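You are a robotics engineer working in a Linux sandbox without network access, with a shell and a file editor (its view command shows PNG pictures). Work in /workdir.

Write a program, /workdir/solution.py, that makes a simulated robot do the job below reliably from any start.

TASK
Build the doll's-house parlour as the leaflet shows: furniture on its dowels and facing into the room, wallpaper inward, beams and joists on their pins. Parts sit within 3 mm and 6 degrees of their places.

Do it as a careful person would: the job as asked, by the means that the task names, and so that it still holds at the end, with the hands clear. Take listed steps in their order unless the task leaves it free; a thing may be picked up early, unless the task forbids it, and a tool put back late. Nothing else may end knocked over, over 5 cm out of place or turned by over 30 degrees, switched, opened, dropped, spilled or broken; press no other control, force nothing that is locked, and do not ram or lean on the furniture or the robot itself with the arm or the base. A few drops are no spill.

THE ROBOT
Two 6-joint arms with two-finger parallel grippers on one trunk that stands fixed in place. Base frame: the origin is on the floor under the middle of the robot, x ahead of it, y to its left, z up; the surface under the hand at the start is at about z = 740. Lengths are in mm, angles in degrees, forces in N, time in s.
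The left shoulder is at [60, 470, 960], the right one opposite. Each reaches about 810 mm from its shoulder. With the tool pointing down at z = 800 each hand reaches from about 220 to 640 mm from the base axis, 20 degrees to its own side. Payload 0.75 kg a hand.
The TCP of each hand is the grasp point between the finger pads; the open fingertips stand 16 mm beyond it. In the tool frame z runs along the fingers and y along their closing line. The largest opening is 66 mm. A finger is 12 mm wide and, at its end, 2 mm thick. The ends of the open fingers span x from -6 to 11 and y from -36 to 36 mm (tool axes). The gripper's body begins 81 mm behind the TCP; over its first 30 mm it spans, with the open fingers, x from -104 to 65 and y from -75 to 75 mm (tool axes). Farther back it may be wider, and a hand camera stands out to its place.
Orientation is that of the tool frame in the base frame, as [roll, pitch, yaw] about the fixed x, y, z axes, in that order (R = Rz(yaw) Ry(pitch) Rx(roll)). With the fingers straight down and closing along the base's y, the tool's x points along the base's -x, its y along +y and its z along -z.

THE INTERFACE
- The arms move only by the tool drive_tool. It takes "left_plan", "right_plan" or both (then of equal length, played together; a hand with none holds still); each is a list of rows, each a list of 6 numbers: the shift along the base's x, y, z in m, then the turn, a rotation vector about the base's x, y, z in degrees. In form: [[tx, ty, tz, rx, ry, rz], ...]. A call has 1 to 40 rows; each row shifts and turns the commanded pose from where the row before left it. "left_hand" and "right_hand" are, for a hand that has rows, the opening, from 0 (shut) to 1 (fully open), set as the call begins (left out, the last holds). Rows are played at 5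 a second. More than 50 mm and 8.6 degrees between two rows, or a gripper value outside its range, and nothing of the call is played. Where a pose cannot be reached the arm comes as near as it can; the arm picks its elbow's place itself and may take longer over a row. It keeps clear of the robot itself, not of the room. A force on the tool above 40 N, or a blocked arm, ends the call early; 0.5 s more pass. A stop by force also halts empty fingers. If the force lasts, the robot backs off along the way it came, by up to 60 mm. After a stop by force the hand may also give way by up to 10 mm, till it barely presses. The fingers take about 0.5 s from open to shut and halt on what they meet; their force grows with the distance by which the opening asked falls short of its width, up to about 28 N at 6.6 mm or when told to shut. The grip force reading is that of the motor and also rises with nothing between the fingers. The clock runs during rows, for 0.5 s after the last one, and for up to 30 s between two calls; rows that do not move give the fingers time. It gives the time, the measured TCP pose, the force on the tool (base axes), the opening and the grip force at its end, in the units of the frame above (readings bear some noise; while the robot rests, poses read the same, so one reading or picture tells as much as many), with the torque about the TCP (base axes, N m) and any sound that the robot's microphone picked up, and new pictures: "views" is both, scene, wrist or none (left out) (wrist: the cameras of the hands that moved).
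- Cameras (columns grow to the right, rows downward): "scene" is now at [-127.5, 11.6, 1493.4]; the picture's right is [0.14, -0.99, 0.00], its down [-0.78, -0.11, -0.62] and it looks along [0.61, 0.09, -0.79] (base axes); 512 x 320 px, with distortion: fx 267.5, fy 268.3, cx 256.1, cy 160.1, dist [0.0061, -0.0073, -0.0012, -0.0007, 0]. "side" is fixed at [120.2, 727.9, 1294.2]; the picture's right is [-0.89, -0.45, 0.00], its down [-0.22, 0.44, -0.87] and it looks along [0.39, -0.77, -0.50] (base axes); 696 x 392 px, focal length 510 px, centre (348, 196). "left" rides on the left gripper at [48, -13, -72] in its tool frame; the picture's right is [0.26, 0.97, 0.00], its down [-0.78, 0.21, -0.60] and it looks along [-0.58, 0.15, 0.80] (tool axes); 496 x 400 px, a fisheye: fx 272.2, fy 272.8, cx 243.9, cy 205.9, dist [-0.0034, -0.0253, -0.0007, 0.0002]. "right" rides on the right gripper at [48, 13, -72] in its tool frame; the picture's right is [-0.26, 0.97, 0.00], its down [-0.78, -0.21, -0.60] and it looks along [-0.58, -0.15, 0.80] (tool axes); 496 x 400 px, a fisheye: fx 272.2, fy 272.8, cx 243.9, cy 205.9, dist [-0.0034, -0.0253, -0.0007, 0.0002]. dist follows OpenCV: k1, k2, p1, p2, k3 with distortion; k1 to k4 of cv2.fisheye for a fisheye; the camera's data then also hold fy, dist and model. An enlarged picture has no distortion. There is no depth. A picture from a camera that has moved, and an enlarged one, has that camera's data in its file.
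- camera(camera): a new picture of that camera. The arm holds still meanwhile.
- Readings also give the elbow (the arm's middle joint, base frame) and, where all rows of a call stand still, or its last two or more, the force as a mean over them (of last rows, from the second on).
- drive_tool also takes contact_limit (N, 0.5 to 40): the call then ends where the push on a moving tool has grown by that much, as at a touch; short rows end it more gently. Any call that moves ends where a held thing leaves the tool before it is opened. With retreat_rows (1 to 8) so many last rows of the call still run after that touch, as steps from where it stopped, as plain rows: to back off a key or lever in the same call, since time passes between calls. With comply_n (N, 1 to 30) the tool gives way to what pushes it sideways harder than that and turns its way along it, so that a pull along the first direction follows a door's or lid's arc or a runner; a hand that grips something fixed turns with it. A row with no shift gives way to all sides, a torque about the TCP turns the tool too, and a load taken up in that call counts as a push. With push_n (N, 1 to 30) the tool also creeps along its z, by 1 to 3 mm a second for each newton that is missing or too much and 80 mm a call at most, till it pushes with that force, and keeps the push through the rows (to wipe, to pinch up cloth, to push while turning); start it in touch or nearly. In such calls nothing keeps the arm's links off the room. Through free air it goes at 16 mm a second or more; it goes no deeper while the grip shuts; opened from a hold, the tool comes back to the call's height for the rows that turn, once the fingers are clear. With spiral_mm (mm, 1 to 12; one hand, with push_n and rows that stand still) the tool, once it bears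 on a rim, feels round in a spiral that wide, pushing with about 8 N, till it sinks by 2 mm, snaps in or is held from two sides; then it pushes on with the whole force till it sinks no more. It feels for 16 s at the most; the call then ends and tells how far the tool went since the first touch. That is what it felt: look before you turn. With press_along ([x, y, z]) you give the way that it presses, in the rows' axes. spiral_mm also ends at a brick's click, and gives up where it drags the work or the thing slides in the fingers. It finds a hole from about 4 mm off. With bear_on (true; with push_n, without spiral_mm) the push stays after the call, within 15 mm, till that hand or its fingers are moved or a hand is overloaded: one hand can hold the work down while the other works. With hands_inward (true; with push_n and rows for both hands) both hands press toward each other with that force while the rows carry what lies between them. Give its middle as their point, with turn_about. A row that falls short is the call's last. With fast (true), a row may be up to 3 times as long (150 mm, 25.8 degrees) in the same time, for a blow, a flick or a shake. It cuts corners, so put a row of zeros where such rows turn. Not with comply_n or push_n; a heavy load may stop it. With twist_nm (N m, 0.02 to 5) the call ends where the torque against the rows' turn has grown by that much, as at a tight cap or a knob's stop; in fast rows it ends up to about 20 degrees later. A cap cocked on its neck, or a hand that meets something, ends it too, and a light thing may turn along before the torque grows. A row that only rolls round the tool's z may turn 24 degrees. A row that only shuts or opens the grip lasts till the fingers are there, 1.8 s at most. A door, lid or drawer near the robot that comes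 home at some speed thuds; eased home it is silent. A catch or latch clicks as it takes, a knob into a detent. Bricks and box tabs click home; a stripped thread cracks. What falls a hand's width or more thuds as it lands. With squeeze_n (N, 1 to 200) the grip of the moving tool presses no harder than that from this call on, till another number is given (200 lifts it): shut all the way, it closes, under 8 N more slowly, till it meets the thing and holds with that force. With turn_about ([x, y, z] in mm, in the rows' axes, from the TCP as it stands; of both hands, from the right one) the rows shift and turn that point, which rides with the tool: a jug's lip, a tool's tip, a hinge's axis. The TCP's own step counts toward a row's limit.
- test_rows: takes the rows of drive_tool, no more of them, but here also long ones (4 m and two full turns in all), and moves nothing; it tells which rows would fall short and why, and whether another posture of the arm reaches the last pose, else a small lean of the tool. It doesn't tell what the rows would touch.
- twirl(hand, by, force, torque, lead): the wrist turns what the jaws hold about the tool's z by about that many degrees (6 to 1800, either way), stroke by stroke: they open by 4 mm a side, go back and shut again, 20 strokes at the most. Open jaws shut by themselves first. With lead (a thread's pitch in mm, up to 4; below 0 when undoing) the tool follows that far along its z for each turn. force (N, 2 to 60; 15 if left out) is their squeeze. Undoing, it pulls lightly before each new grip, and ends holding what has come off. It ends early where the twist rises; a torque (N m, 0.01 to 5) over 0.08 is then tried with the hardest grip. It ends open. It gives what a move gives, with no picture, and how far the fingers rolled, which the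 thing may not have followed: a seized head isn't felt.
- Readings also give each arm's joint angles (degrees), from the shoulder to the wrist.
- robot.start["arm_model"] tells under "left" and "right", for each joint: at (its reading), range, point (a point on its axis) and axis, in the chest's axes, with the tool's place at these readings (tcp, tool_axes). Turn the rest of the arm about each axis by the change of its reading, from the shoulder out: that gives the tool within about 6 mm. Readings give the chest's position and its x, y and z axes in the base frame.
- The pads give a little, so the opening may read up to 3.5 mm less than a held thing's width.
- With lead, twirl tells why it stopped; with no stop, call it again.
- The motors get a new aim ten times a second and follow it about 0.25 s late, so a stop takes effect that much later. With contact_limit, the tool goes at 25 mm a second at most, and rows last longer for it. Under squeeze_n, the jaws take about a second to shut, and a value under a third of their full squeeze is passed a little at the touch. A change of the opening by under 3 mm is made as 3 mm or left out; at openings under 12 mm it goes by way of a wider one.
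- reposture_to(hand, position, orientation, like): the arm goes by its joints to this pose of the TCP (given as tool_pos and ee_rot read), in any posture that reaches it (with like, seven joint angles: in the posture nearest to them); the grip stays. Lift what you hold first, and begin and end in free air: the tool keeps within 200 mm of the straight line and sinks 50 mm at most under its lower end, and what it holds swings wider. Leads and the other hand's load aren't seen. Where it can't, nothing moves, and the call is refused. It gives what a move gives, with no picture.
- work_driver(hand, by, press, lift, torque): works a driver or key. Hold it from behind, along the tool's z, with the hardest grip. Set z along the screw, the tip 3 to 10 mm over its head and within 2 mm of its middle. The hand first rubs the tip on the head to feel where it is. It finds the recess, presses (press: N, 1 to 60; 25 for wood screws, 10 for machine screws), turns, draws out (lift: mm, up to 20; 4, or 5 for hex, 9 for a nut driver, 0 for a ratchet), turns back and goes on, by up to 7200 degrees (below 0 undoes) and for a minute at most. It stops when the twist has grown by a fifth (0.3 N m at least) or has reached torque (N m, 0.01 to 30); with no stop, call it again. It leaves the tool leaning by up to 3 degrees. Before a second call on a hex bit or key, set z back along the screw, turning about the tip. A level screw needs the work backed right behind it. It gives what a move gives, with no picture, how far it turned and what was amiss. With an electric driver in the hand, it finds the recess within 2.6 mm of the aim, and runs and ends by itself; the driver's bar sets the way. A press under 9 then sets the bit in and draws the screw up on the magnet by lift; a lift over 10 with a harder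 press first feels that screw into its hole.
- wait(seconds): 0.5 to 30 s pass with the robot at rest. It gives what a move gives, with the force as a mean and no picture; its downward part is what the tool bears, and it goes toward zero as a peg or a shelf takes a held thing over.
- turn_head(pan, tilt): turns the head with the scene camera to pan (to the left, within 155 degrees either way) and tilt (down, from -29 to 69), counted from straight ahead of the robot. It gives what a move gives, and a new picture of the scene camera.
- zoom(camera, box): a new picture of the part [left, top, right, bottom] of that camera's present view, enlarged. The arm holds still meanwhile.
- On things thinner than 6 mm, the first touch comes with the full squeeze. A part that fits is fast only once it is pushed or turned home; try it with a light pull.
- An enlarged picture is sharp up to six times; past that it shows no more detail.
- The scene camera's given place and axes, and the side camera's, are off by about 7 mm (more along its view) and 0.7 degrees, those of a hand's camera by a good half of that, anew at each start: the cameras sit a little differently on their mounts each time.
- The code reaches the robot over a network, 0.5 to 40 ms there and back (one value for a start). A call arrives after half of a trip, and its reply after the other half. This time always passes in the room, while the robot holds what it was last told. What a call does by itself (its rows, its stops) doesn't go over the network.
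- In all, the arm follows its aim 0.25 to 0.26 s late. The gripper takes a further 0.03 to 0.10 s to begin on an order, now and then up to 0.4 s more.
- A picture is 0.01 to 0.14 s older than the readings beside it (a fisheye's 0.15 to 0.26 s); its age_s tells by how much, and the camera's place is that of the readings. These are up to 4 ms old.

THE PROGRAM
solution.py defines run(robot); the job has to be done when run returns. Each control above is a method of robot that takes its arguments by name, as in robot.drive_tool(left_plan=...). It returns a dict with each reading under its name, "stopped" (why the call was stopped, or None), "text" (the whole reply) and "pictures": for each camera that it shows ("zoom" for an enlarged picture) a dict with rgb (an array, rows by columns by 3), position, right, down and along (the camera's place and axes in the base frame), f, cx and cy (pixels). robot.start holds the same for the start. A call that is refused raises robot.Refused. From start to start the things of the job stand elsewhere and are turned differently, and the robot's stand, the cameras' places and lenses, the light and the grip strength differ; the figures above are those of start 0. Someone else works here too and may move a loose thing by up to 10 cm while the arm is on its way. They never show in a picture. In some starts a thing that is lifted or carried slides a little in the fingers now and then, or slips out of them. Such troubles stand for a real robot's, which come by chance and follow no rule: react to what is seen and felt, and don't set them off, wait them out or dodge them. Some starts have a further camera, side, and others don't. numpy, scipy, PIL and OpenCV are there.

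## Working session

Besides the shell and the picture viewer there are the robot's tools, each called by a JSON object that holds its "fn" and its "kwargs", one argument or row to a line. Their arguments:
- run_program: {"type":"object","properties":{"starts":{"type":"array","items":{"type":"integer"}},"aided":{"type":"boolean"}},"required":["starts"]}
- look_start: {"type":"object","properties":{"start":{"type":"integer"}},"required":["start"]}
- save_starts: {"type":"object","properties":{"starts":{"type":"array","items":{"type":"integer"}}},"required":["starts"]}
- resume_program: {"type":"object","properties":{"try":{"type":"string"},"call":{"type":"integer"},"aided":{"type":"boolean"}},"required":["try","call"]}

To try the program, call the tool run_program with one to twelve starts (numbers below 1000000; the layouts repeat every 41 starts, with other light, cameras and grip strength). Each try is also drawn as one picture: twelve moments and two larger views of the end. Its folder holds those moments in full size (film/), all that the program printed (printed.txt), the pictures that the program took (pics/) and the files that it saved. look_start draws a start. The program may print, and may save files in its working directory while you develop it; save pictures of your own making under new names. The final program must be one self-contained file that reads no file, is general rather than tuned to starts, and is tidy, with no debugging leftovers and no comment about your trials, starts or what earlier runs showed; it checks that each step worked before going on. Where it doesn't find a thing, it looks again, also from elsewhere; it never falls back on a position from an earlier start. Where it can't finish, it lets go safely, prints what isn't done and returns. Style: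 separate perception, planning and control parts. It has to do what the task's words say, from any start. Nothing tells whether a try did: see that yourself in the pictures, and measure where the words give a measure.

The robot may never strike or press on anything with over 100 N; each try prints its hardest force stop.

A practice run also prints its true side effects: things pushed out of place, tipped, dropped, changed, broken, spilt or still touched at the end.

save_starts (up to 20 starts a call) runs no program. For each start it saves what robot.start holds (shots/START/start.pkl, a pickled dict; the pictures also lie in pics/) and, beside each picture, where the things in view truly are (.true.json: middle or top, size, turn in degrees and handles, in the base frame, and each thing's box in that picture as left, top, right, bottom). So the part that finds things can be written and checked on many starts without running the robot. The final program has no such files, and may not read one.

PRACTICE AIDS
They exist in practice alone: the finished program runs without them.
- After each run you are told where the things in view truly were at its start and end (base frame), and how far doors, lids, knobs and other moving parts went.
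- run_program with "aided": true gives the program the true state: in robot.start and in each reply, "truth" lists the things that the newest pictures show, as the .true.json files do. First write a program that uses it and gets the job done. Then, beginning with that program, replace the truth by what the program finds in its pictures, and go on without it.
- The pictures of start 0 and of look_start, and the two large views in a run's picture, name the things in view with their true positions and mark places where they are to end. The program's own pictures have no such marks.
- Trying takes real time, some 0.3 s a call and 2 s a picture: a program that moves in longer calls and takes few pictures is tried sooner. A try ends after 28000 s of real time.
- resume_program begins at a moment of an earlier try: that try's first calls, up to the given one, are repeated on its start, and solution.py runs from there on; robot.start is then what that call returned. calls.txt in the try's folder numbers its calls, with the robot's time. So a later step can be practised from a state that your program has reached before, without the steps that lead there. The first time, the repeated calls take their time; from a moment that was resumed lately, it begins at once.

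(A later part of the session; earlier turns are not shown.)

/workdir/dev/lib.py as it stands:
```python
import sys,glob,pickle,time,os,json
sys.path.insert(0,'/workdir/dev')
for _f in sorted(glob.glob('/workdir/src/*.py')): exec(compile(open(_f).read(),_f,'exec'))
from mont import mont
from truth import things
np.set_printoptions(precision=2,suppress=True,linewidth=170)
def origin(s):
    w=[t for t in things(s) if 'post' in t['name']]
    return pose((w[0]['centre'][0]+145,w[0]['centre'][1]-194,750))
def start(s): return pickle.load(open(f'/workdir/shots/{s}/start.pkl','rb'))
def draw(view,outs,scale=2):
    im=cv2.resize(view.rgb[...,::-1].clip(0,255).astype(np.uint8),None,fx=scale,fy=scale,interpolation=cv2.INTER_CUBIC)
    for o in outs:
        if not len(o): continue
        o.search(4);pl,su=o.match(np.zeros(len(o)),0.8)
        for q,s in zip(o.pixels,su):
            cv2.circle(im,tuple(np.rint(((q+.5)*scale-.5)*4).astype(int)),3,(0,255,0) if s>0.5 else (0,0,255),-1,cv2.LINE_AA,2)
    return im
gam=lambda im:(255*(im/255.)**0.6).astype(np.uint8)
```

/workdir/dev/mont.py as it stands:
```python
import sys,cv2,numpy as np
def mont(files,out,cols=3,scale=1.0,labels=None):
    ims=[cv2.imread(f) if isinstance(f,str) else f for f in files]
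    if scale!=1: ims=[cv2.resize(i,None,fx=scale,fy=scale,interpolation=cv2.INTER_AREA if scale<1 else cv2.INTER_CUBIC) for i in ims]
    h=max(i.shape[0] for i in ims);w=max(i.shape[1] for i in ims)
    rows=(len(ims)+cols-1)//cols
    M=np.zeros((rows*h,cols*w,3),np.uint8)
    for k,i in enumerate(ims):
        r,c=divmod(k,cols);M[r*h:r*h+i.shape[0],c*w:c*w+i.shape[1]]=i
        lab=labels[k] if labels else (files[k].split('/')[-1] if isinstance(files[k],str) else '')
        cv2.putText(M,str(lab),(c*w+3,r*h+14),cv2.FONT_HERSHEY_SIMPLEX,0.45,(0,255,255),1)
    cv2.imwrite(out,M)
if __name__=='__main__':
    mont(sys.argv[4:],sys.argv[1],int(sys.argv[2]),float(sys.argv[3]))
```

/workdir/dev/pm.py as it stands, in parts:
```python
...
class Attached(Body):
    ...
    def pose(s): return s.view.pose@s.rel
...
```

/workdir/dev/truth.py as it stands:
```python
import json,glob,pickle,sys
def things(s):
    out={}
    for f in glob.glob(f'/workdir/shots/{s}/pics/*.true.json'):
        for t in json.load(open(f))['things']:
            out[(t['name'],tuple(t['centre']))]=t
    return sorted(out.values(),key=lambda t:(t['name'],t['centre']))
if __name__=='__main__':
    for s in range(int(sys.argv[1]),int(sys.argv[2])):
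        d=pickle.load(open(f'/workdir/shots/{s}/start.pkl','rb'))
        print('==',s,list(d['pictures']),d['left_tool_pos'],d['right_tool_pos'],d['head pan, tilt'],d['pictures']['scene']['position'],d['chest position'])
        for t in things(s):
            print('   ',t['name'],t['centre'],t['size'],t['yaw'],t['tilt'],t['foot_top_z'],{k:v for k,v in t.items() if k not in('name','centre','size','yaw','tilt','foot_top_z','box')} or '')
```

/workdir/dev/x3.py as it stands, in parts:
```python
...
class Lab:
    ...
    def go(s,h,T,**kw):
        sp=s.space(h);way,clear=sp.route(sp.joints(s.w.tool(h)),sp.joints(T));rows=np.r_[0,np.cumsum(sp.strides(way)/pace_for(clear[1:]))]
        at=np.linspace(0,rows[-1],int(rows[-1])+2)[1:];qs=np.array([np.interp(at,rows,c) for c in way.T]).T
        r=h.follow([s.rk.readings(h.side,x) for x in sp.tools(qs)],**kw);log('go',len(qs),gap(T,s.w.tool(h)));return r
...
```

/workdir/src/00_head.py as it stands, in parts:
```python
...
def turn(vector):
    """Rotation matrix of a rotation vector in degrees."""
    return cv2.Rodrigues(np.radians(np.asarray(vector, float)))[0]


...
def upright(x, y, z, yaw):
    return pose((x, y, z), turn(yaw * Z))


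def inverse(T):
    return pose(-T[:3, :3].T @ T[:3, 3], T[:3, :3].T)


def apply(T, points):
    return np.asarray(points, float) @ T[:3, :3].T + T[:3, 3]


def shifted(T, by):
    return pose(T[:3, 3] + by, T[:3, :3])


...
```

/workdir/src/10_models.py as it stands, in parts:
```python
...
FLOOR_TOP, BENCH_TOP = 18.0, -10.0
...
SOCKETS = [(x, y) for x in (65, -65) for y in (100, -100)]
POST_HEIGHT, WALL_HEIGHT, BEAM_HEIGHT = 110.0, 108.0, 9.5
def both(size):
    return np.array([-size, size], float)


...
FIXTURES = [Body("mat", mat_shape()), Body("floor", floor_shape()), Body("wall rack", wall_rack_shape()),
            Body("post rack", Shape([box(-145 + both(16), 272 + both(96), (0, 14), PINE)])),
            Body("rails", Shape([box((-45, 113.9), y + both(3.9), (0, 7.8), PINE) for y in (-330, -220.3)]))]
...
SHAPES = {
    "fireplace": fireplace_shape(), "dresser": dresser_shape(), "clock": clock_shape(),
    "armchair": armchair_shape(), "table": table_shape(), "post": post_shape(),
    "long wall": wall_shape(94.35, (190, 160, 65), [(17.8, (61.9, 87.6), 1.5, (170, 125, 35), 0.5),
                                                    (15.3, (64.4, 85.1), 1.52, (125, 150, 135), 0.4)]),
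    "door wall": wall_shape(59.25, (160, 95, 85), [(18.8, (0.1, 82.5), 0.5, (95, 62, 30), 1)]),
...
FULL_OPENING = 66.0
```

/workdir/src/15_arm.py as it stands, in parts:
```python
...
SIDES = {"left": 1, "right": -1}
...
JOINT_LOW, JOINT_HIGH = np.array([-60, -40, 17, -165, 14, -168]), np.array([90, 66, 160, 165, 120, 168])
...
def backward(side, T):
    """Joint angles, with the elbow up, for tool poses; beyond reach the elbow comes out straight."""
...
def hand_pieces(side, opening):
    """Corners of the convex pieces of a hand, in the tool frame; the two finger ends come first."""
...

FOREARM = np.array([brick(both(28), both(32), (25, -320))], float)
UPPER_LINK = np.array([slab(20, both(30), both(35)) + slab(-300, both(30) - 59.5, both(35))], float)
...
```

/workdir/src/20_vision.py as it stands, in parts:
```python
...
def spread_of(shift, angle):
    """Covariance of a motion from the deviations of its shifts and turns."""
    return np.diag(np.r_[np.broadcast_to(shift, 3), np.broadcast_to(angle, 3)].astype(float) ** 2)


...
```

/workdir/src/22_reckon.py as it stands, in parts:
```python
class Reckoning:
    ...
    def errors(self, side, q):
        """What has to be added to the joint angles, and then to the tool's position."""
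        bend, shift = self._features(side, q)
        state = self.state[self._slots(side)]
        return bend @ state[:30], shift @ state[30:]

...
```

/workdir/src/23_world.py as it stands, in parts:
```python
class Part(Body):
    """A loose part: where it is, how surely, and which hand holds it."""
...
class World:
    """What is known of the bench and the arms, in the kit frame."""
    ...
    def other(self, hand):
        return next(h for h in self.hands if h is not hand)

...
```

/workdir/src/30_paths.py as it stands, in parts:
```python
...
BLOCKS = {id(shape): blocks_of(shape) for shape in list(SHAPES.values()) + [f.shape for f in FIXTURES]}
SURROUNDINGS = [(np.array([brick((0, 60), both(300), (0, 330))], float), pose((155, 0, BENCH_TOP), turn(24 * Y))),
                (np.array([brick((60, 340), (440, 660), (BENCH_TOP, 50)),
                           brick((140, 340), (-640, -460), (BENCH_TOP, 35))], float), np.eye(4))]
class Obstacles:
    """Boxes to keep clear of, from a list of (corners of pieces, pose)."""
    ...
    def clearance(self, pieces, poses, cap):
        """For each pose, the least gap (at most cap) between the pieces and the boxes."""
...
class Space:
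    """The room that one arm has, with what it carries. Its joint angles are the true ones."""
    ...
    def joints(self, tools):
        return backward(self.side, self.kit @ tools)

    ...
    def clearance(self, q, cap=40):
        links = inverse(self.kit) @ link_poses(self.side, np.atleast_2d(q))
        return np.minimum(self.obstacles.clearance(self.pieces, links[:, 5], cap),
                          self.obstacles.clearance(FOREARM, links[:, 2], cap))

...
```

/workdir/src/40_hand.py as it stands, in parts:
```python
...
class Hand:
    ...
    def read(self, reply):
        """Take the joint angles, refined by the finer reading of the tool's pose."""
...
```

```bash
cd /workdir; cat > src/31_grasps.py <<'E'


# ======================================================================================
# Planning: where the parts go, and how they can be held
# ======================================================================================

class Place:
    """Where a part of some kind belongs.

    Entry is how far above its seat it begins to engage, early how far above the seat it may
    be let go (being guided by then), and supports are the places of the parts that take it.
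    """

    def __init__(self, kind, at, entry, early=0, supports=()):
        self.kind, self.pose, self.entry, self.early, self.supports = kind, at, entry, early, supports
        self.part = None


def leaflet_steps():
    """The places, grouped in the steps of the leaflet."""
    def on_dowels(kind, x, y, yaw):
        return Place(kind, upright(x, y, FLOOR_TOP, yaw), 6.5)

    def spanning(kind, a, b, z, yaw, entry, early):
        x, y = (a.pose[:2, 3] + b.pose[:2, 3]) / 2
        return Place(kind, upright(x, y, z, yaw), entry, early, (a, b))

    posts = back_left, back_right, front_left, front_right = [
        Place("post", upright(x, y, FLOOR_TOP, -90), 11) for x, y in SOCKETS]
    eaves = FLOOR_TOP + POST_HEIGHT
    beams = [spanning("beam", back_left, back_right, eaves, -90, 11, 5),
             spanning("beam", front_left, front_right, eaves, -90, 11, 5)]
    return [[on_dowels("fireplace", 52, 0, -90), on_dowels("dresser", 52, 61, -90), on_dowels("clock", 53, -63, -90)],
            [on_dowels("table", -18, 32, -90), on_dowels("armchair", -14, -42, -125)],
            posts,
            [spanning("long wall", back_left, back_right, FLOOR_TOP, -90, POST_HEIGHT, 40)],
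            [spanning("window wall", back_left, front_left, FLOOR_TOP, 0, POST_HEIGHT, 40),
             spanning("door wall", back_right, front_right, FLOOR_TOP, 180, POST_HEIGHT, 40)],
            beams,
            [Place("joist", upright(0, y, eaves + BEAM_HEIGHT, 0), 9.4, 3, beams) for y in (36, -36)]]


TURNS = {"table": 24, "post": 4, "beam": 2, "joist": 2}
SYMMETRIES = {kind: np.array([upright(0, 0, 0, 360 * k / TURNS.get(kind, 1)) for k in range(TURNS.get(kind, 1))])
              for kind in SHAPES}


def wall_pinches(half, clear):
    return [(1, both(half), both(2), (90, 107.6))] + [(1, (clear * s, half * s), both(2), (0, 107.6)) for s in (-1, 1)]


# For each kind: the closing axis, and the block between two faces that the pads can bear on.
PINCHES = {
    "clock": [(k, both(9.9), both(6.8), (64.4, 84.9)) for k in (0, 1)]
             + [(k, both(7.4), (-5.2, 6.2), (22, 64.4)) for k in (0, 1)],
    "fireplace": [(0, both(26), (-4.9, 8.9), (8.2, 48.2))] + [(k, both(28), both(8.95), (48.2, 51.8)) for k in (0, 1)]
                 + [(1, (16 * s, 26 * s), (-4.9, 8.9), (8.2, 48.2)) for s in (-1, 1)],
    "dresser": [(0, both(23), (-1.8, 8.9), (36, 79)), (1, both(23), (-1.8, 8.9), (36, 76)),
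                (1, both(23), (-4.85, 8.9), (76.2, 78.9))] + [(k, both(23), both(8.9), (0, 36)) for k in (0, 1)],
    "armchair": [(0, both(16.8), both(15), (0, 27)), (0, both(16.8), (9.7, 15.3), (20, 43)), (1, both(16), (9.2, 15.8), (28, 43))],
    "table": [(0, both(21), both(3), (26, 33)), (0, both(13.65), both(3), (0, 7.9)), (2, (8, 20), both(8), (26, 33))],
    "post": [(0, both(8.75), both(8.75), (0, POST_HEIGHT))],
    "long wall": wall_pinches(94.3, 64), "door wall": wall_pinches(59.2, 29), "window wall": wall_pinches(59.2, 29),
    "beam": [(k, (0, 108.8), both(9), (0, BEAM_HEIGHT)) for k in (1, 2)],
    "joist": [(k, (0, 74), both(6.5), (0, 8.7)) for k in (1, 2)]}

PAD = np.array([3.0, 0, 6.5])
PAD_POINTS = np.array([(x, 0, z) for x in np.linspace(-1, 8, 7) for z in np.linspace(-0.5, 13.5, 10)])


class Grasps:
    """The ways to hold a kind of part: tool poses in its frame, their widths and a cost for weakness.

    Grasps of one family differ only by a symmetry of the part.
    """

    def __init__(self, kind):
        own = Obstacles([(BLOCKS[id(SHAPES[kind])], np.eye(4))])
        found = [self._on_block(own, axis, np.sort(spans, axis=1)) for axis, *spans in PINCHES[kind]]
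        poses, width, cost = (np.concatenate(c) for c in zip(*found))
        copies = len(SYMMETRIES[kind])
        self.poses = (SYMMETRIES[kind][:, None] @ poses).reshape(-1, 4, 4)
        self.width, self.cost, self.families = np.tile(width, copies), np.tile(cost, copies), len(poses)

    @staticmethod
    def _on_block(own, axis, spans):
        closing, across = np.eye(3)[axis], np.eye(3)[axis - 1]
        steps = [[span.mean()] if k == axis else
                 np.linspace(*span + (3, -3), int(np.clip(np.ptp(span) / 7, 1, 8)) * 2 - 1) if np.ptp(span) > 13 else
                 span.mean() + np.array([-3.5, 0, 3.5]) for k, span in enumerate(spans)]
        turns = [np.c_[np.cross(y, z), y, z] for y in (closing, -closing)
                 for z in [turn(angle * closing) @ across for angle in range(0, 360, 10)]]
        poses = np.array([pose(spot - R @ PAD, R) for spot in itertools.product(*steps) for R in turns])
        pads = PAD_POINTS @ poses[:, :3, :3].transpose(0, 2, 1) + poses[:, None, :3, 3]
        bears = ((pads > spans[:, 0] - 0.3) & (pads < spans[:, 1] + 0.3)).all(2)
        count = bears.sum(1) + 1e-9
        spread = np.linalg.norm(PAD_POINTS - (bears @ PAD_POINTS / count[:, None])[:, None], axis=2)
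        strength = (spread * bears).sum(1) / count
        good = (count > 13) & (strength > 2.3)
        poses, cost, width = poses[good], (0.8 * (5 - strength) + 1.5 * (1 - count / len(PAD_POINTS)))[good], np.ptp(spans[axis])
        fingers = hand_pieces(1, width + 1)[:4]
        palm = np.vstack([hand_pieces(side, 0)[4:] for side in (-1, 1)])
        free = own.clearance(palm, poses, 10) > 8
        for nudge in ((1.5, 0, 1.5), (-1.5, 0, 0), (0, 0, -12)):
            free[free] = own.clearance(fingers, poses[free] @ pose(nudge), 1) > 0.2
        return poses[free], np.full(free.sum(), width), cost[free]


class GraspBook(dict):
    def __missing__(self, kind):
        self[kind] = Grasps(kind)
        return self[kind]


GRASPS = GraspBook()
E
python - <<'E'
import sys;sys.path.insert(0,'dev')
from lib import *
for k in SHAPES:
    t=time.time();g=GRASPS[k];print(k,len(g.poses),g.families,dict(zip(*[x.tolist() for x in np.unique(g.width.round(1),return_counts=True)])),g.cost.min().round(2),g.cost.max().round(2),round(time.time()-t,2))
E
```

```text
fireplace 4148 4148 {13.8: 276, 17.9: 3184, 52.0: 88, 56.0: 600} 0.52 3.35 0.47
dresser 12986 12986 {10.7: 432, 13.8: 1582, 17.8: 6728, 46.0: 4244} -0.01 3.21 0.79
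clock 1754 1754 {11.4: 568, 13.6: 584, 14.8: 405, 19.8: 197} -0.01 1.94 0.24
armchair 3848 3848 {6.6: 248, 33.6: 3600} -0.01 3.09 0.36
table 21408 892 {7.0: 1968, 27.3: 7248, 42.0: 12192} 0.4 3.33 0.08
post 10560 2640 {17.5: 10560} -0.01 1.94 0.25
long wall 8676 8676 {4.0: 8676} -0.01 1.94 0.8
door wall 9488 9488 {4.0: 9488} -0.01 1.94 0.45
window wall 8232 8232 {4.0: 8232} -0.01 1.94 0.68
beam 7252 3626 {9.5: 2988, 18.0: 4264} -0.01 2.3 0.23
joist 9840 4920 {8.7: 4884, 13.0: 4956} -0.01 2.42 0.23
```

```bash
cd /workdir; python - <<'E'
s=open('src/15_arm.py').read()
s=s.replace('''FOREARM = np.array''','''def hand_blocks(side, opening):
    """The same hand as boxes along the tool's axes, with its tapering fingers cut in slices."""
    pieces, cuts = hand_pieces(side, opening), (0, 0.12, 0.27, 0.48, 0.72, 1)
    return np.vstack([[np.vstack([p[:4] + share * (p[4:] - p[:4]) for share in ends])
                       for p in pieces[:2] for ends in zip(cuts, cuts[1:])], pieces[2:]])


FOREARM = np.array''')
open('src/15_arm.py','w').write(s)
E
cat > src/33_plans.py <<'E'


# ======================================================================================
# Planning: which hand holds a part how, and where the hands meet and look from
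# ======================================================================================

PLAY, STAND_OFF, HOVER = 14.0, 34.0, 5.0


def strain(side, q, bend):
    """A cost for postures near the arm's limits, infinite beyond them."""
    room = np.minimum(q - bend - JOINT_LOW, JOINT_HIGH - q + bend)
    room[..., 2] = np.minimum(q[..., 2] - JOINT_LOW[2], room[..., 2] + 3)
    cost = (np.maximum(1 - room / (10, 10, 24, 16, 14, 16), 0) ** 2 * (4, 4, 5, 4, 4, 4)).sum(-1)
    return np.where((room > (2, 2, 1, 3, 2, 3)).all(-1), cost, np.inf)


def crowding(clearance, least=2.2):
    return np.where(clearance > least, 5 * np.maximum(1 - (clearance - least) / 8, 0) ** 2, np.inf)


def varied(poses, cost, count, apart=9.0):
    """Indices of cheap poses that differ from each other."""
    marks = np.c_[poses[:, :3, 3], 28 * poses[:, :3, 2], 10 * poses[:, :3, 0]]
    cost, chosen = cost.copy(), []
    while len(chosen) < count and np.isfinite(cost.min()):
        chosen.append(cost.argmin())
        distance = np.linalg.norm(marks - marks[chosen[-1]], axis=1)
        cost += np.where(distance < apart, np.inf, 0.5 * np.exp(-distance / 18))
    return np.array(chosen, int)


class Hold:
    """One hand's grasp on a part: the tool's pose in the part's frame."""

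    def __init__(self, hand, grasp, width):
        self.hand, self.grasp, self.width = hand, grasp, width

    @property
    def opening(self):
        return min(self.width + PLAY, FULL_OPENING)


class Planner:
    def __init__(self, world):
        self.world = world

    def obstacles(self, ignore=(), arm=None):
        """The fixtures, the parts but for some, and maybe an arm."""
        things = FIXTURES + [p for p in self.world.parts if p not in ignore]
        groups = [(BLOCKS[id(thing.shape)], thing.pose) for thing in things] + SURROUNDINGS
        if arm:
            links = self.world.links(arm)
            groups += [(hand_blocks(arm.side, arm.opening), links[5]), (FOREARM, links[2]), (UPPER_LINK, links[1])]
        return Obstacles(groups)

    def space(self, hand, obstacles=None, opening=None):
        """The room for a hand, by default as things stand now."""
        world, load = self.world, self.world.load(hand)
        bend, shift = world.reckoning.errors(hand.side, hand.q)
        carried = apply(load.grip, BLOCKS[id(load.shape)]) if load and obstacles is None else None
        return Space(hand.side, shifted(world.reckoning.kit, -shift), bend,
                     obstacles or self.obstacles([load], world.other(hand)),
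                     hand.opening if opening is None else opening, carried)

    def _rate(self, hand, obstacles, at, grasps, widths, stations):
        """Costs of grasps on a part at a pose. A station is (rise, way back, play of the fingers)."""
        space, cost = self.space(hand, obstacles), np.zeros(len(grasps))
        postures = [space.joints(pose(rise * Z) @ at @ grasps @ pose(-back * Z)) for rise, back, _ in stations]
        for q in postures:
            cost = np.maximum(cost, strain(hand.side, q, space.bend))
            cost[np.abs(q - postures[0]).max(1) > 70] = np.inf
        clear = np.full(len(grasps), 10.0)
        for width, (q, (_, _, play)) in itertools.product(np.unique(widths), zip(postures, stations)):
            chosen = np.flatnonzero((widths == width) & np.isfinite(cost) & (clear > 2))
            if len(chosen):
                space.pieces = hand_pieces(hand.side, min(width + play, FULL_OPENING))
                clear[chosen] = np.minimum(clear[chosen], space.clearance(q[chosen], 10))
        return cost + crowding(clear)

    def picking(self, hand, part):
        """The cost of each grasp for picking a part up where it is."""
        grasps = GRASPS[part.name]
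        stations = [(0, 0, PLAY), (0, 14, PLAY), (0, STAND_OFF, PLAY), (14, 0, 0), (28, 4, 0)]
        cost = self._rate(hand, self.obstacles([part]), part.pose, grasps.poses, grasps.width, stations)
        return cost + 0.6 * grasps.cost + 0.012 * np.linalg.norm(apply(grasps.poses[:, :3, 3] * 0 + 0, []) if False else
                                                               grasps.poses[:, :3, 3] - part.shape.middle, axis=1)

    def setting(self, hand, part, place, grasps, widths):
        """For grasps on a part: the cost of setting it in its place, and how early it has to be let go."""
        obstacles, rises = self.obstacles([p for p in self.world.parts if not p.place or p is part]), np.zeros(len(grasps))
        obstacles, top = self.obstacles([part]), place.entry + HOVER + 3
        cost = np.full(len(grasps), np.inf)
        for early in np.unique(place.early * np.array([0, 0.35, 0.65, 1])):
            open_ = np.flatnonzero(~np.isfinite(cost))
            stations = [(early, 0, 7), (early + 1, 14, 7), (early + 3, 28, 7), ((early + top) / 2, 0, 0), (top, 0, 0)]
            rate = self._rate(hand, obstacles, place.pose, grasps[open_], widths[open_], stations)
            cost[open_], rises[open_] = rate + (early > 0) * (2 + 2 * early / max(place.early, 1)), early
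        pads = (grasps @ np.r_[PAD, 1])[:, :3]
        lever = np.linalg.norm(np.cross(pads * (1, 1, 0), Z) * grasps[:, :3, 1], axis=1)
        return cost + 0.035 * lever + 0.008 * np.linalg.norm(pads - part.shape.middle, axis=1), rises

    def _finishing(self, hand, part, place):
        """The cost of each listed grasp for the last stage, with the part turned whichever way suits."""
        grasps = GRASPS[part.name]
        cost = self.setting(hand, part, place, grasps.poses, grasps.width)[0].reshape(-1, grasps.families)
        return np.tile(cost.min(0), len(cost)) + grasps.cost

    def finish(self, part, place):
        """How the hand that holds a part can set it: (cost, its pose there, how early it is let go)."""
        turns = SYMMETRIES[part.name]
        cost, early = self.setting(part.holder, part, place, turns @ inverse(part.grip), np.full(len(turns), part.holder.opening))
        return cost.min(), place.pose @ turns[cost.argmin()], early[cost.argmin()]

    def _fitting(self, giver, taker, grasps, widths):
        """The cost, for lack of room between the hands, of each grasp by which the taker may take over."""
        blocks = hand_blocks(giver.hand.side, giver.opening - 4)
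        obstacles = Obstacles([(blocks, giver.grasp), (blocks, giver.grasp @ pose(-25 * Z))])
        clear = np.full(len(grasps), 14.0)
        for width, back in itertools.product(np.unique(widths), (0, 20)):
            chosen = np.flatnonzero((widths == width) & (clear > 4))
            if len(chosen):
                pieces = hand_pieces(taker.side, min(width + PLAY, FULL_OPENING))
                clear[chosen] = np.minimum(clear[chosen], obstacles.clearance(pieces, grasps[chosen] @ pose(-back * Z), 14))
        return crowding(clear, 5) + 1.5 * np.maximum(grasps[:, :3, 2] @ giver.grasp[:3, 2] - 0.1, 0)

    def chains(self, part, place):
        """Sequences of holds that take a part to its place, cheapest first, as (cost, holds)."""
        grasps, hands = GRASPS[part.name], self.world.hands

        def holds(hand, cost, count):
            return [(cost[k], Hold(hand, grasps.poses[k], grasps.width[k])) for k in varied(grasps.poses, cost, count)]

        ends = {hand: self._finishing(hand, part, place) for hand in hands}
        if part.holder:
            found, firsts = [], [(0, Hold(part.holder, inverse(part.grip), part.holder.opening + 0.7))]
        else:
            picks = {hand: self.picking(hand, part) for hand in hands}
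            found = [(cost, [hold]) for hand in hands for cost, hold in holds(hand, picks[hand] + ends[hand], 3)]
            firsts = [entry for hand in hands for entry in holds(hand, picks[hand] + 0.4 * grasps.cost, 14)]
        lasts = {hand: varied(grasps.poses, ends[hand], 400 if part.holder else 90, 4 if part.holder else 7) for hand in hands}

        def extend(cost, chain, chosen, rest, count):
            taker = self.world.other(chain[-1].hand)
            total = np.full(len(grasps.poses), np.inf)
            total[chosen] = cost + 3.5 + rest[chosen] + self._fitting(chain[-1], taker, grasps.poses[chosen], grasps.width[chosen])
            return [(c, chain + [hold]) for c, hold in holds(taker, total, count)]

        def close(cost, chain):
            taker = self.world.other(chain[-1].hand)
            return extend(cost, chain, lasts[taker], ends[taker], 3)

        found += [entry for cost, hold in firsts for entry in close(cost, [hold])]
        if min([cost for cost, _ in found], default=np.inf) > 11:
            between = varied(grasps.poses, grasps.cost, 250)
            for cost, hold in sorted(firsts, key=lambda entry: entry[0])[:8]:
                if len(lasts[hold.hand]):
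                    found += [entry for link in extend(cost, [hold], between, grasps.cost, 30 if part.holder else 8)
                              for entry in close(*link)]
        return sorted(found, key=lambda entry: entry[0])

    def meeting(self, part, giver, taker):
        """A pose of the part, low over the mat, at which one hold can pass to the other; or None."""
        turns = Rotation.random(1500, random_state=0).as_matrix()
        spots = np.array(list(itertools.product((-150, -90), (-90, 0, 90), (110, 170, 240))))
        poses = np.tile(np.eye(4), (len(turns) * len(spots), 1, 1))
        poses[:, :3, :3] = np.repeat(turns, len(spots), 0)
        middle = (giver.grasp[:3, 3] + taker.grasp[:3, 3]) / 2
        poses[:, :3, 3] = np.tile(spots, (len(turns), 1)) - poses[:, :3, :3] @ middle
        obstacles = self.obstacles([part])
        cost, postures = np.tile(spots[:, 2] / 70, len(turns)) + 0.7 * (1 - poses[:, 2, 2]), []
        for hold, back in itertools.product((giver, taker), (0, STAND_OFF + 15)):
            space = self.space(hold.hand, obstacles, hold.opening)
            q = space.joints(poses @ hold.grasp @ pose(-back * Z))
            cost += strain(hold.hand.side, q, space.bend) + ((q[:, 3] / 150) ** 2 + (q[:, 5] / 190) ** 2 + ((q[:, 4] - 60) / 70) ** 2) / 2
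            postures.append((space, q))
        best = np.argsort(cost)[:400]
        best = best[np.isfinite(cost[best])]
        if not len(best):
            return None
        clear = obstacles.clearance(BLOCKS[id(part.shape)], poses[best], 30)
        for space, q in postures:
            clear = np.minimum(clear, space.clearance(q[best], 30))
        cost = cost[best] + crowding(clear / 3, 6)
        return poses[best[cost.argmin()]] if np.isfinite(cost.min()) else None

    def plan(self, part, place):
        """The cheapest workable (cost, holds, meeting poses) for a part, or None."""
        for cost, chain in self.chains(part, place)[:12]:
            meetings = [self.meeting(part, a, b) for a, b in zip(chain, chain[1:])]
            if all(at is not None for at in meetings):
                return cost, chain, meetings
        return None
E
python - <<'E'
s=open('/workdir/src/33_plans.py').read()
s=s.replace('''0.012 * np.linalg.norm(apply(grasps.poses[:, :3, 3] * 0 + 0, []) if False else
                                                               grasps.poses[:, :3, 3] - part.shape.middle, axis=1)''','''0.012 * np.linalg.norm(grasps.poses[:, :3, 3] - part.shape.middle, axis=1)''')
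s=s.replace('''        obstacles, rises = self.obstacles([p for p in self.world.parts if not p.place or p is part]), np.zeros(len(grasps))
        obstacles, top = self.obstacles([part]), place.entry + HOVER + 3
        cost = np.full(len(grasps), np.inf)
''','''        obstacles, top = self.obstacles([part]), place.entry + HOVER + 3
        cost, rises = np.full(len(grasps), np.inf), np.zeros(len(grasps))
''')
open('/workdir/src/33_plans.py','w').write(s)
E
cat >> dev/lib.py <<'E'
KINDS={'fireplace':'fireplace','dresser':'dresser','clock':'clock','armchair':'armchair','table':'table','post':'post','long wall':'long wall','door':'door wall','window':'window wall','beam':'beam','joist':'joist'}
def pointing(az,tilt,roll=0): return turn(az*Z)@turn(-tilt*Y)@np.diag([-1.,1,-1])@turn(roll*Z)
class FakeHand:
    def __init__(s,n):
        s.name,s.side,s.opening=n,SIDES[n],66;s.q=backward(s.side,pose((330,480*s.side,1040),pointing(0,0)))
def fake_world(s):
    K=origin(s);w=World(K,[FakeHand(n) for n in SIDES])
    for t in things(s):
        k=next(v for n,v in KINDS.items() if n in t['name']);R=turn(t['yaw']*Z)
        w.parts.append(Part(k,pose(np.array(t['centre'])-K[:3,3]-R@SHAPES[k].middle,R),spread_of(2,2)))
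    return w
def gdesc(h,P=np.eye(4)):
    T=P@h.grasp;z=T[:3,2];return '%s w%.0f at%s tilt%.0f az%.0f'%(h.hand.name[0],h.width,apply(h.grasp,PAD).round().astype(int),np.degrees(np.arccos(-z[2])),np.degrees(np.arctan2(z[1],z[0])))
E
cat > dev/p1.py <<'E'
from lib import *
for s in map(int,sys.argv[1:]):
    w=fake_world(s);pl=Planner(w);print('start',s,origin(s)[:2,3])
    for step in leaflet_steps():
        for place in step:
            t=time.time();opts=[(pl.plan(p,place),p) for p in w.parts if p.name==place.kind and not p.place][:2]
            ok=[o for o in opts if o[0]]
            if ok:
                (c,ch,me),p=min(ok,key=lambda o:o[0][0]);P=p.pose
                p.holder=ch[-1].hand;p.grip=inverse(ch[-1].grasp);p.holder.opening=ch[-1].width;fc,at,early=pl.finish(p,place);p.holder.opening=66;p.holder=None
                print(' %-11s %.1f'%(place.kind,c),gdesc(ch[0],P),'|',len(ch),'|',gdesc(ch[-1],at),'early',early,[m[:3,3].round().tolist() for m in me],'%.1fs'%(time.time()-t))
            else: p=opts[0][1];print(' ',place.kind,'FAIL',[np.isfinite(pl.picking(h,p)).sum() for h in w.hands],[np.isfinite(pl._finishing(h,p,place)).sum() for h in w.hands])
            p.pose=place.pose;p.place=place;place.part=p
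E
cd /workdir; python dev/p1.py 0 1
```

```text
start 0 [560.  20.]
  fireplace FAIL [np.int64(47), np.int64(372)] [np.int64(0), np.int64(0)]
  dresser FAIL [np.int64(0), np.int64(1325)] [np.int64(123), np.int64(0)]
 clock       2.6 r w20 at[ 0 -4 75] tilt50 az0 | 1 | r w20 at[ 0 -4 75] tilt50 az0 early 0.0 [] 0.3s
 table       5.9 r w42 at[ 0  0 33] tilt50 az1 | 1 | r w42 at[ 0  0 33] tilt50 az30 early 0.0 [] 1.6s
 armchair    4.0 r w7 at[ 4 12 36] tilt40 az15 | 1 | r w7 at[ 4 12 36] tilt40 az55 early 0.0 [] 0.4s
 post        0.9 l w18 at[  0   0 100] tilt70 az0 | 1 | l w18 at[  0   0 100] tilt70 az0 early 0.0 [] 4.0s
 post        4.0 l w18 at[ 0  0 55] tilt80 az0 | 2 | r w18 at[  0   0 100] tilt60 az-0 early 0.0 [[-189.0, 17.0, 43.0]] 3.8s
 post        0.1 l w18 at[ 0  0 48] tilt20 az90 | 1 | l w18 at[ 0  0 48] tilt20 az-90 early 0.0 [] 2.3s
 post        1.2 l w18 at[  0   0 100] tilt60 az90 | 1 | l w18 at[  0   0 100] tilt60 az-90 early 0.0 [] 0.9s
  long wall FAIL [np.int64(0), np.int64(0)] [np.int64(13), np.int64(0)]
 window wall 2.1 l w4 at[  0   0 105] tilt40 az-90 | 1 | l w4 at[  0   0 105] tilt40 az0 early 0.0 [] 2.0s
 door wall   4.5 l w4 at[-40   0  47] tilt70 az-90 | 2 | r w4 at[ 0  0 99] tilt30 az-0 early 0.0 [[-140.0, -48.0, 103.0]] 2.2s
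 beam        19.3 r w18 at[10  0  8] tilt30 az90 | 2 | l w18 at[-98   0   8] tilt60 az-90 early 0.0 [[-171.0, -123.0, 86.0]] 1.5s
  beam FAIL [np.int64(0), np.int64(0)] [np.int64(2104), np.int64(1654)]
 joist       8.5 r w13 at[37  0  8] tilt40 az90 | 2 | l w13 at[-8  0  4] tilt50 az-0 early 0.0 [[-154.0, -72.0, 103.0]] 3.2s
 joist       4.9 r w13 at[8 0 8] tilt50 az90 | 1 | r w13 at[8 0 8] tilt50 az-0 early 0.0 [] 1.2s
start 1 [ 560. -130.]
 fireplace   1.4 r w52 at[ 0 -2 20] tilt40 az-5 | 1 | r w52 at[ 0 -2 20] tilt40 az0 early 0.0 [] 0.2s
 dresser     3.0 r w46 at[ 0  4 72] tilt50 az0 | 1 | r w46 at[ 0  4 72] tilt50 az0 early 0.0 [] 0.5s
 clock       0.7 r w11 at[ 0  0 36] tilt40 az90 | 1 | r w11 at[ 0  0 36] tilt40 az90 early 0.0 [] 0.1s
 table       4.8 r w42 at[ 0  0 26] tilt20 az-180 | 1 | r w42 at[ 0  0 26] tilt20 az-15 early 0.0 [] 1.0s
 armchair    0.6 r w34 at[ 0  0 19] tilt0 az91 | 1 | r w34 at[ 0  0 19] tilt0 az145 early 0.0 [] 0.2s
 post        2.8 r w18 at[  0   0 100] tilt60 az90 | 1 | r w18 at[  0   0 100] tilt60 az-0 early 0.0 [] 3.9s
 post        0.5 r w18 at[ 0  0 70] tilt40 az90 | 1 | r w18 at[ 0  0 70] tilt40 az90 early 0.0 [] 3.4s
 post        0.1 l w18 at[ 0  0 55] tilt50 az-90 | 1 | l w18 at[ 0  0 55] tilt50 az-90 early 0.0 [] 2.5s
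 post        2.1 r w18 at[  0   0 100] tilt60 az90 | 1 | r w18 at[  0   0 100] tilt60 az90 early 0.0 [] 1.6s
  long wall FAIL [np.int64(0), np.int64(0)] [np.int64(0), np.int64(402)]
 window wall 7.6 l w4 at[-24   0 105] tilt70 az-90 | 1 | l w4 at[-24   0 105] tilt70 az0 early 26.0 [] 1.1s
 door wall   4.4 l w4 at[-40   0  47] tilt70 az-90 | 2 | r w4 at[ 0  0 99] tilt30 az-0 early 0.0 [[-137.0, 32.0, 98.0]] 2.1s
 beam        11.1 r w18 at[-47   0   8] tilt40 az91 | 1 | r w18 at[-47   0   8] tilt40 az90 early 0.0 [] 2.3s
  beam FAIL [np.int64(0), np.int64(0)] [np.int64(628), np.int64(2814)]
 joist       4.8 r w13 at[-8  0  8] tilt40 az90 | 1 | r w13 at[-8  0  8] tilt40 az-0 early 0.0 [] 2.8s
 joist       4.8 r w13 at[-8  0  8] tilt40 az90 | 1 | r w13 at[-8  0  8] tilt40 az-0 early 0.0 [] 1.3s
```

```bash
cd /workdir; python - <<'E'
import sys;sys.path.insert(0,'dev')
from lib import *
for s in(0,1):
    m=start(s)['arm_model']['left']
    print(m if isinstance(m,list) else {k:v for k,v in m.items()})
print([(s,origin(s)[:2,3].astype(int).tolist()) for s in range(30)])
E
sed -n 1,30p dev/r1.py; grep -n "HIGH\|LIM" dev/base.py
```

```text
{'at': [50.47, 9.54, 0.0, 76.44, 0.12, 95.31, 50.23], 'range': [[-175.0, 175.0], [-104.0, 70.0], [0.0, 0.0], [2.0, 178.0], [-175.0, 175.0], [-105.0, 126.0], [-175.0, 175.0]], 'point': [[60.0, 470.0, -48.0], [60.0, 470.0, 0.0], [60.0, 470.0, 0.0], [129.0, 386.4, 286.0], [256.0, 232.5, 300.0], [319.5, 155.5, 307.0], [317.8, 157.2, 202.3]], 'axis': [[0.0, 0.0, -1.0], [0.7713, 0.6365, 0.0], [0.0, 0.0, 0.0], [0.7713, 0.6365, 0.0], [-0.635, 0.7694, -0.0701], [0.7714, 0.6364, -0.0022], [0.016, -0.0161, 0.9997]], 'slides': [False, False, False, False, False, False, False], 'tcp': [316.4, 158.8, 107.3], 'tool_axes': [[-0.9999, 0.0034, 0.0153], [0.0036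, 0.9999, 0.016], [-0.0152, 0.016, -0.9998]]}
{'at': [55.81, 35.9, 0.0, 44.9, 0.05, 100.6, 55.35], 'range': [[-175.0, 175.0], [-104.0, 70.0], [0.0, 0.0], [2.0, 178.0], [-175.0, 175.0], [-105.0, 126.0], [-175.0, 175.0]], 'point': [[60.0, 470.0, -48.1], [60.0, 470.0, 0.0], [60.0, 470.0, 0.0], [186.0, 284.6, 208.1], [296.9, 121.3, 240.1], [352.4, 39.6, 256.0], [350.9, 41.7, 151.3]], 'axis': [[0.0, 0.0, -1.0], [0.8271, 0.562, 0.0], [0.0, 0.0, 0.0], [0.8271, 0.562, 0.0], [-0.5548, 0.8165, -0.1598], [0.8272, 0.5619, -0.0009], [0.0144, -0.0197, 0.9997]], 'slides': [False, False, False, False, False, False, False], 'tcp': [349.6, 43.6, 56.4], 'tool_axes': [[-0.9999, 0.0072, 0.0138], [0.0074, 0.9998, 0.0196], [-0.0136, 0.0197, -0.9997]]}
[(0, [560, 20]), (1, [560, -130]), (2, [460, -30]), (3, [460, -130]), (4, [560, 20]), (5, [560, 20]), (6, [560, -80]), (7, [610, -30]), (8, [460, 20]), (9, [610, 20]), (10, [560, 20]), (11, [560, -30]), (12, [560, 20]), (13, [510, 20]), (14, [560, 20]), (15, [560, -80]), (16, [560, -30]), (17, [560, -130]), (18, [560, 20]), (19, [610, 20]), (20, [510, 20]), (21, [560, 20]), (22, [560, -80]), (23, [510, 20]), (24, [510, -80]), (25, [560, -80]), (26, [460, -30]), (27, [510, 20]), (28, [510, -80]), (29, [560, 20])]
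import sys; sys.path.insert(0,'dev')
from truth import things
from base import *
from collections import Counter
O=Counter()
for s in range(30):
    c=[t for t in things(s) if 'clock' in t['name']]
    w=[t for t in things(s) if 'post' in t['name']]
    o=(w[0]['centre'][0]+145,w[0]['centre'][1]-194); O[o]+=1
print(O)
T={'dress':(52,61,80),'fire':(52,0,55),'clock':(53,-63,75),'table':(-18,32,45),'chair':(-14,-42,45),'pFL':(-65,100,100),'pBL':(65,100,100),'pFR':(-65,-100,100),'pBR':(65,-100,100),
'long':(65,0,115),'door':(0,-100,115),'win':(0,100,115),'bF':(-65,0,135),'bB':(65,0,135),'jL':(0,36,145),'jR':(0,-36,145)}
for o in O:
  print(o)
  for n,t in T.items():
    p=np.array(t)+[o[0],o[1],750];s=n.ljust(6)
    for h in('left','right'):
      for az in (0,90*SG[h],45*SG[h]):
        ok=[th for th in range(0,91,5) if np.linalg.norm(p-199.8*tool(az,th)[:,2]-SH[h])<598]
        s+=f' {h[0]}{abs(az)}:'+(f'{ok[0]:2d}' if ok else '--')
    print('  ',s)
```

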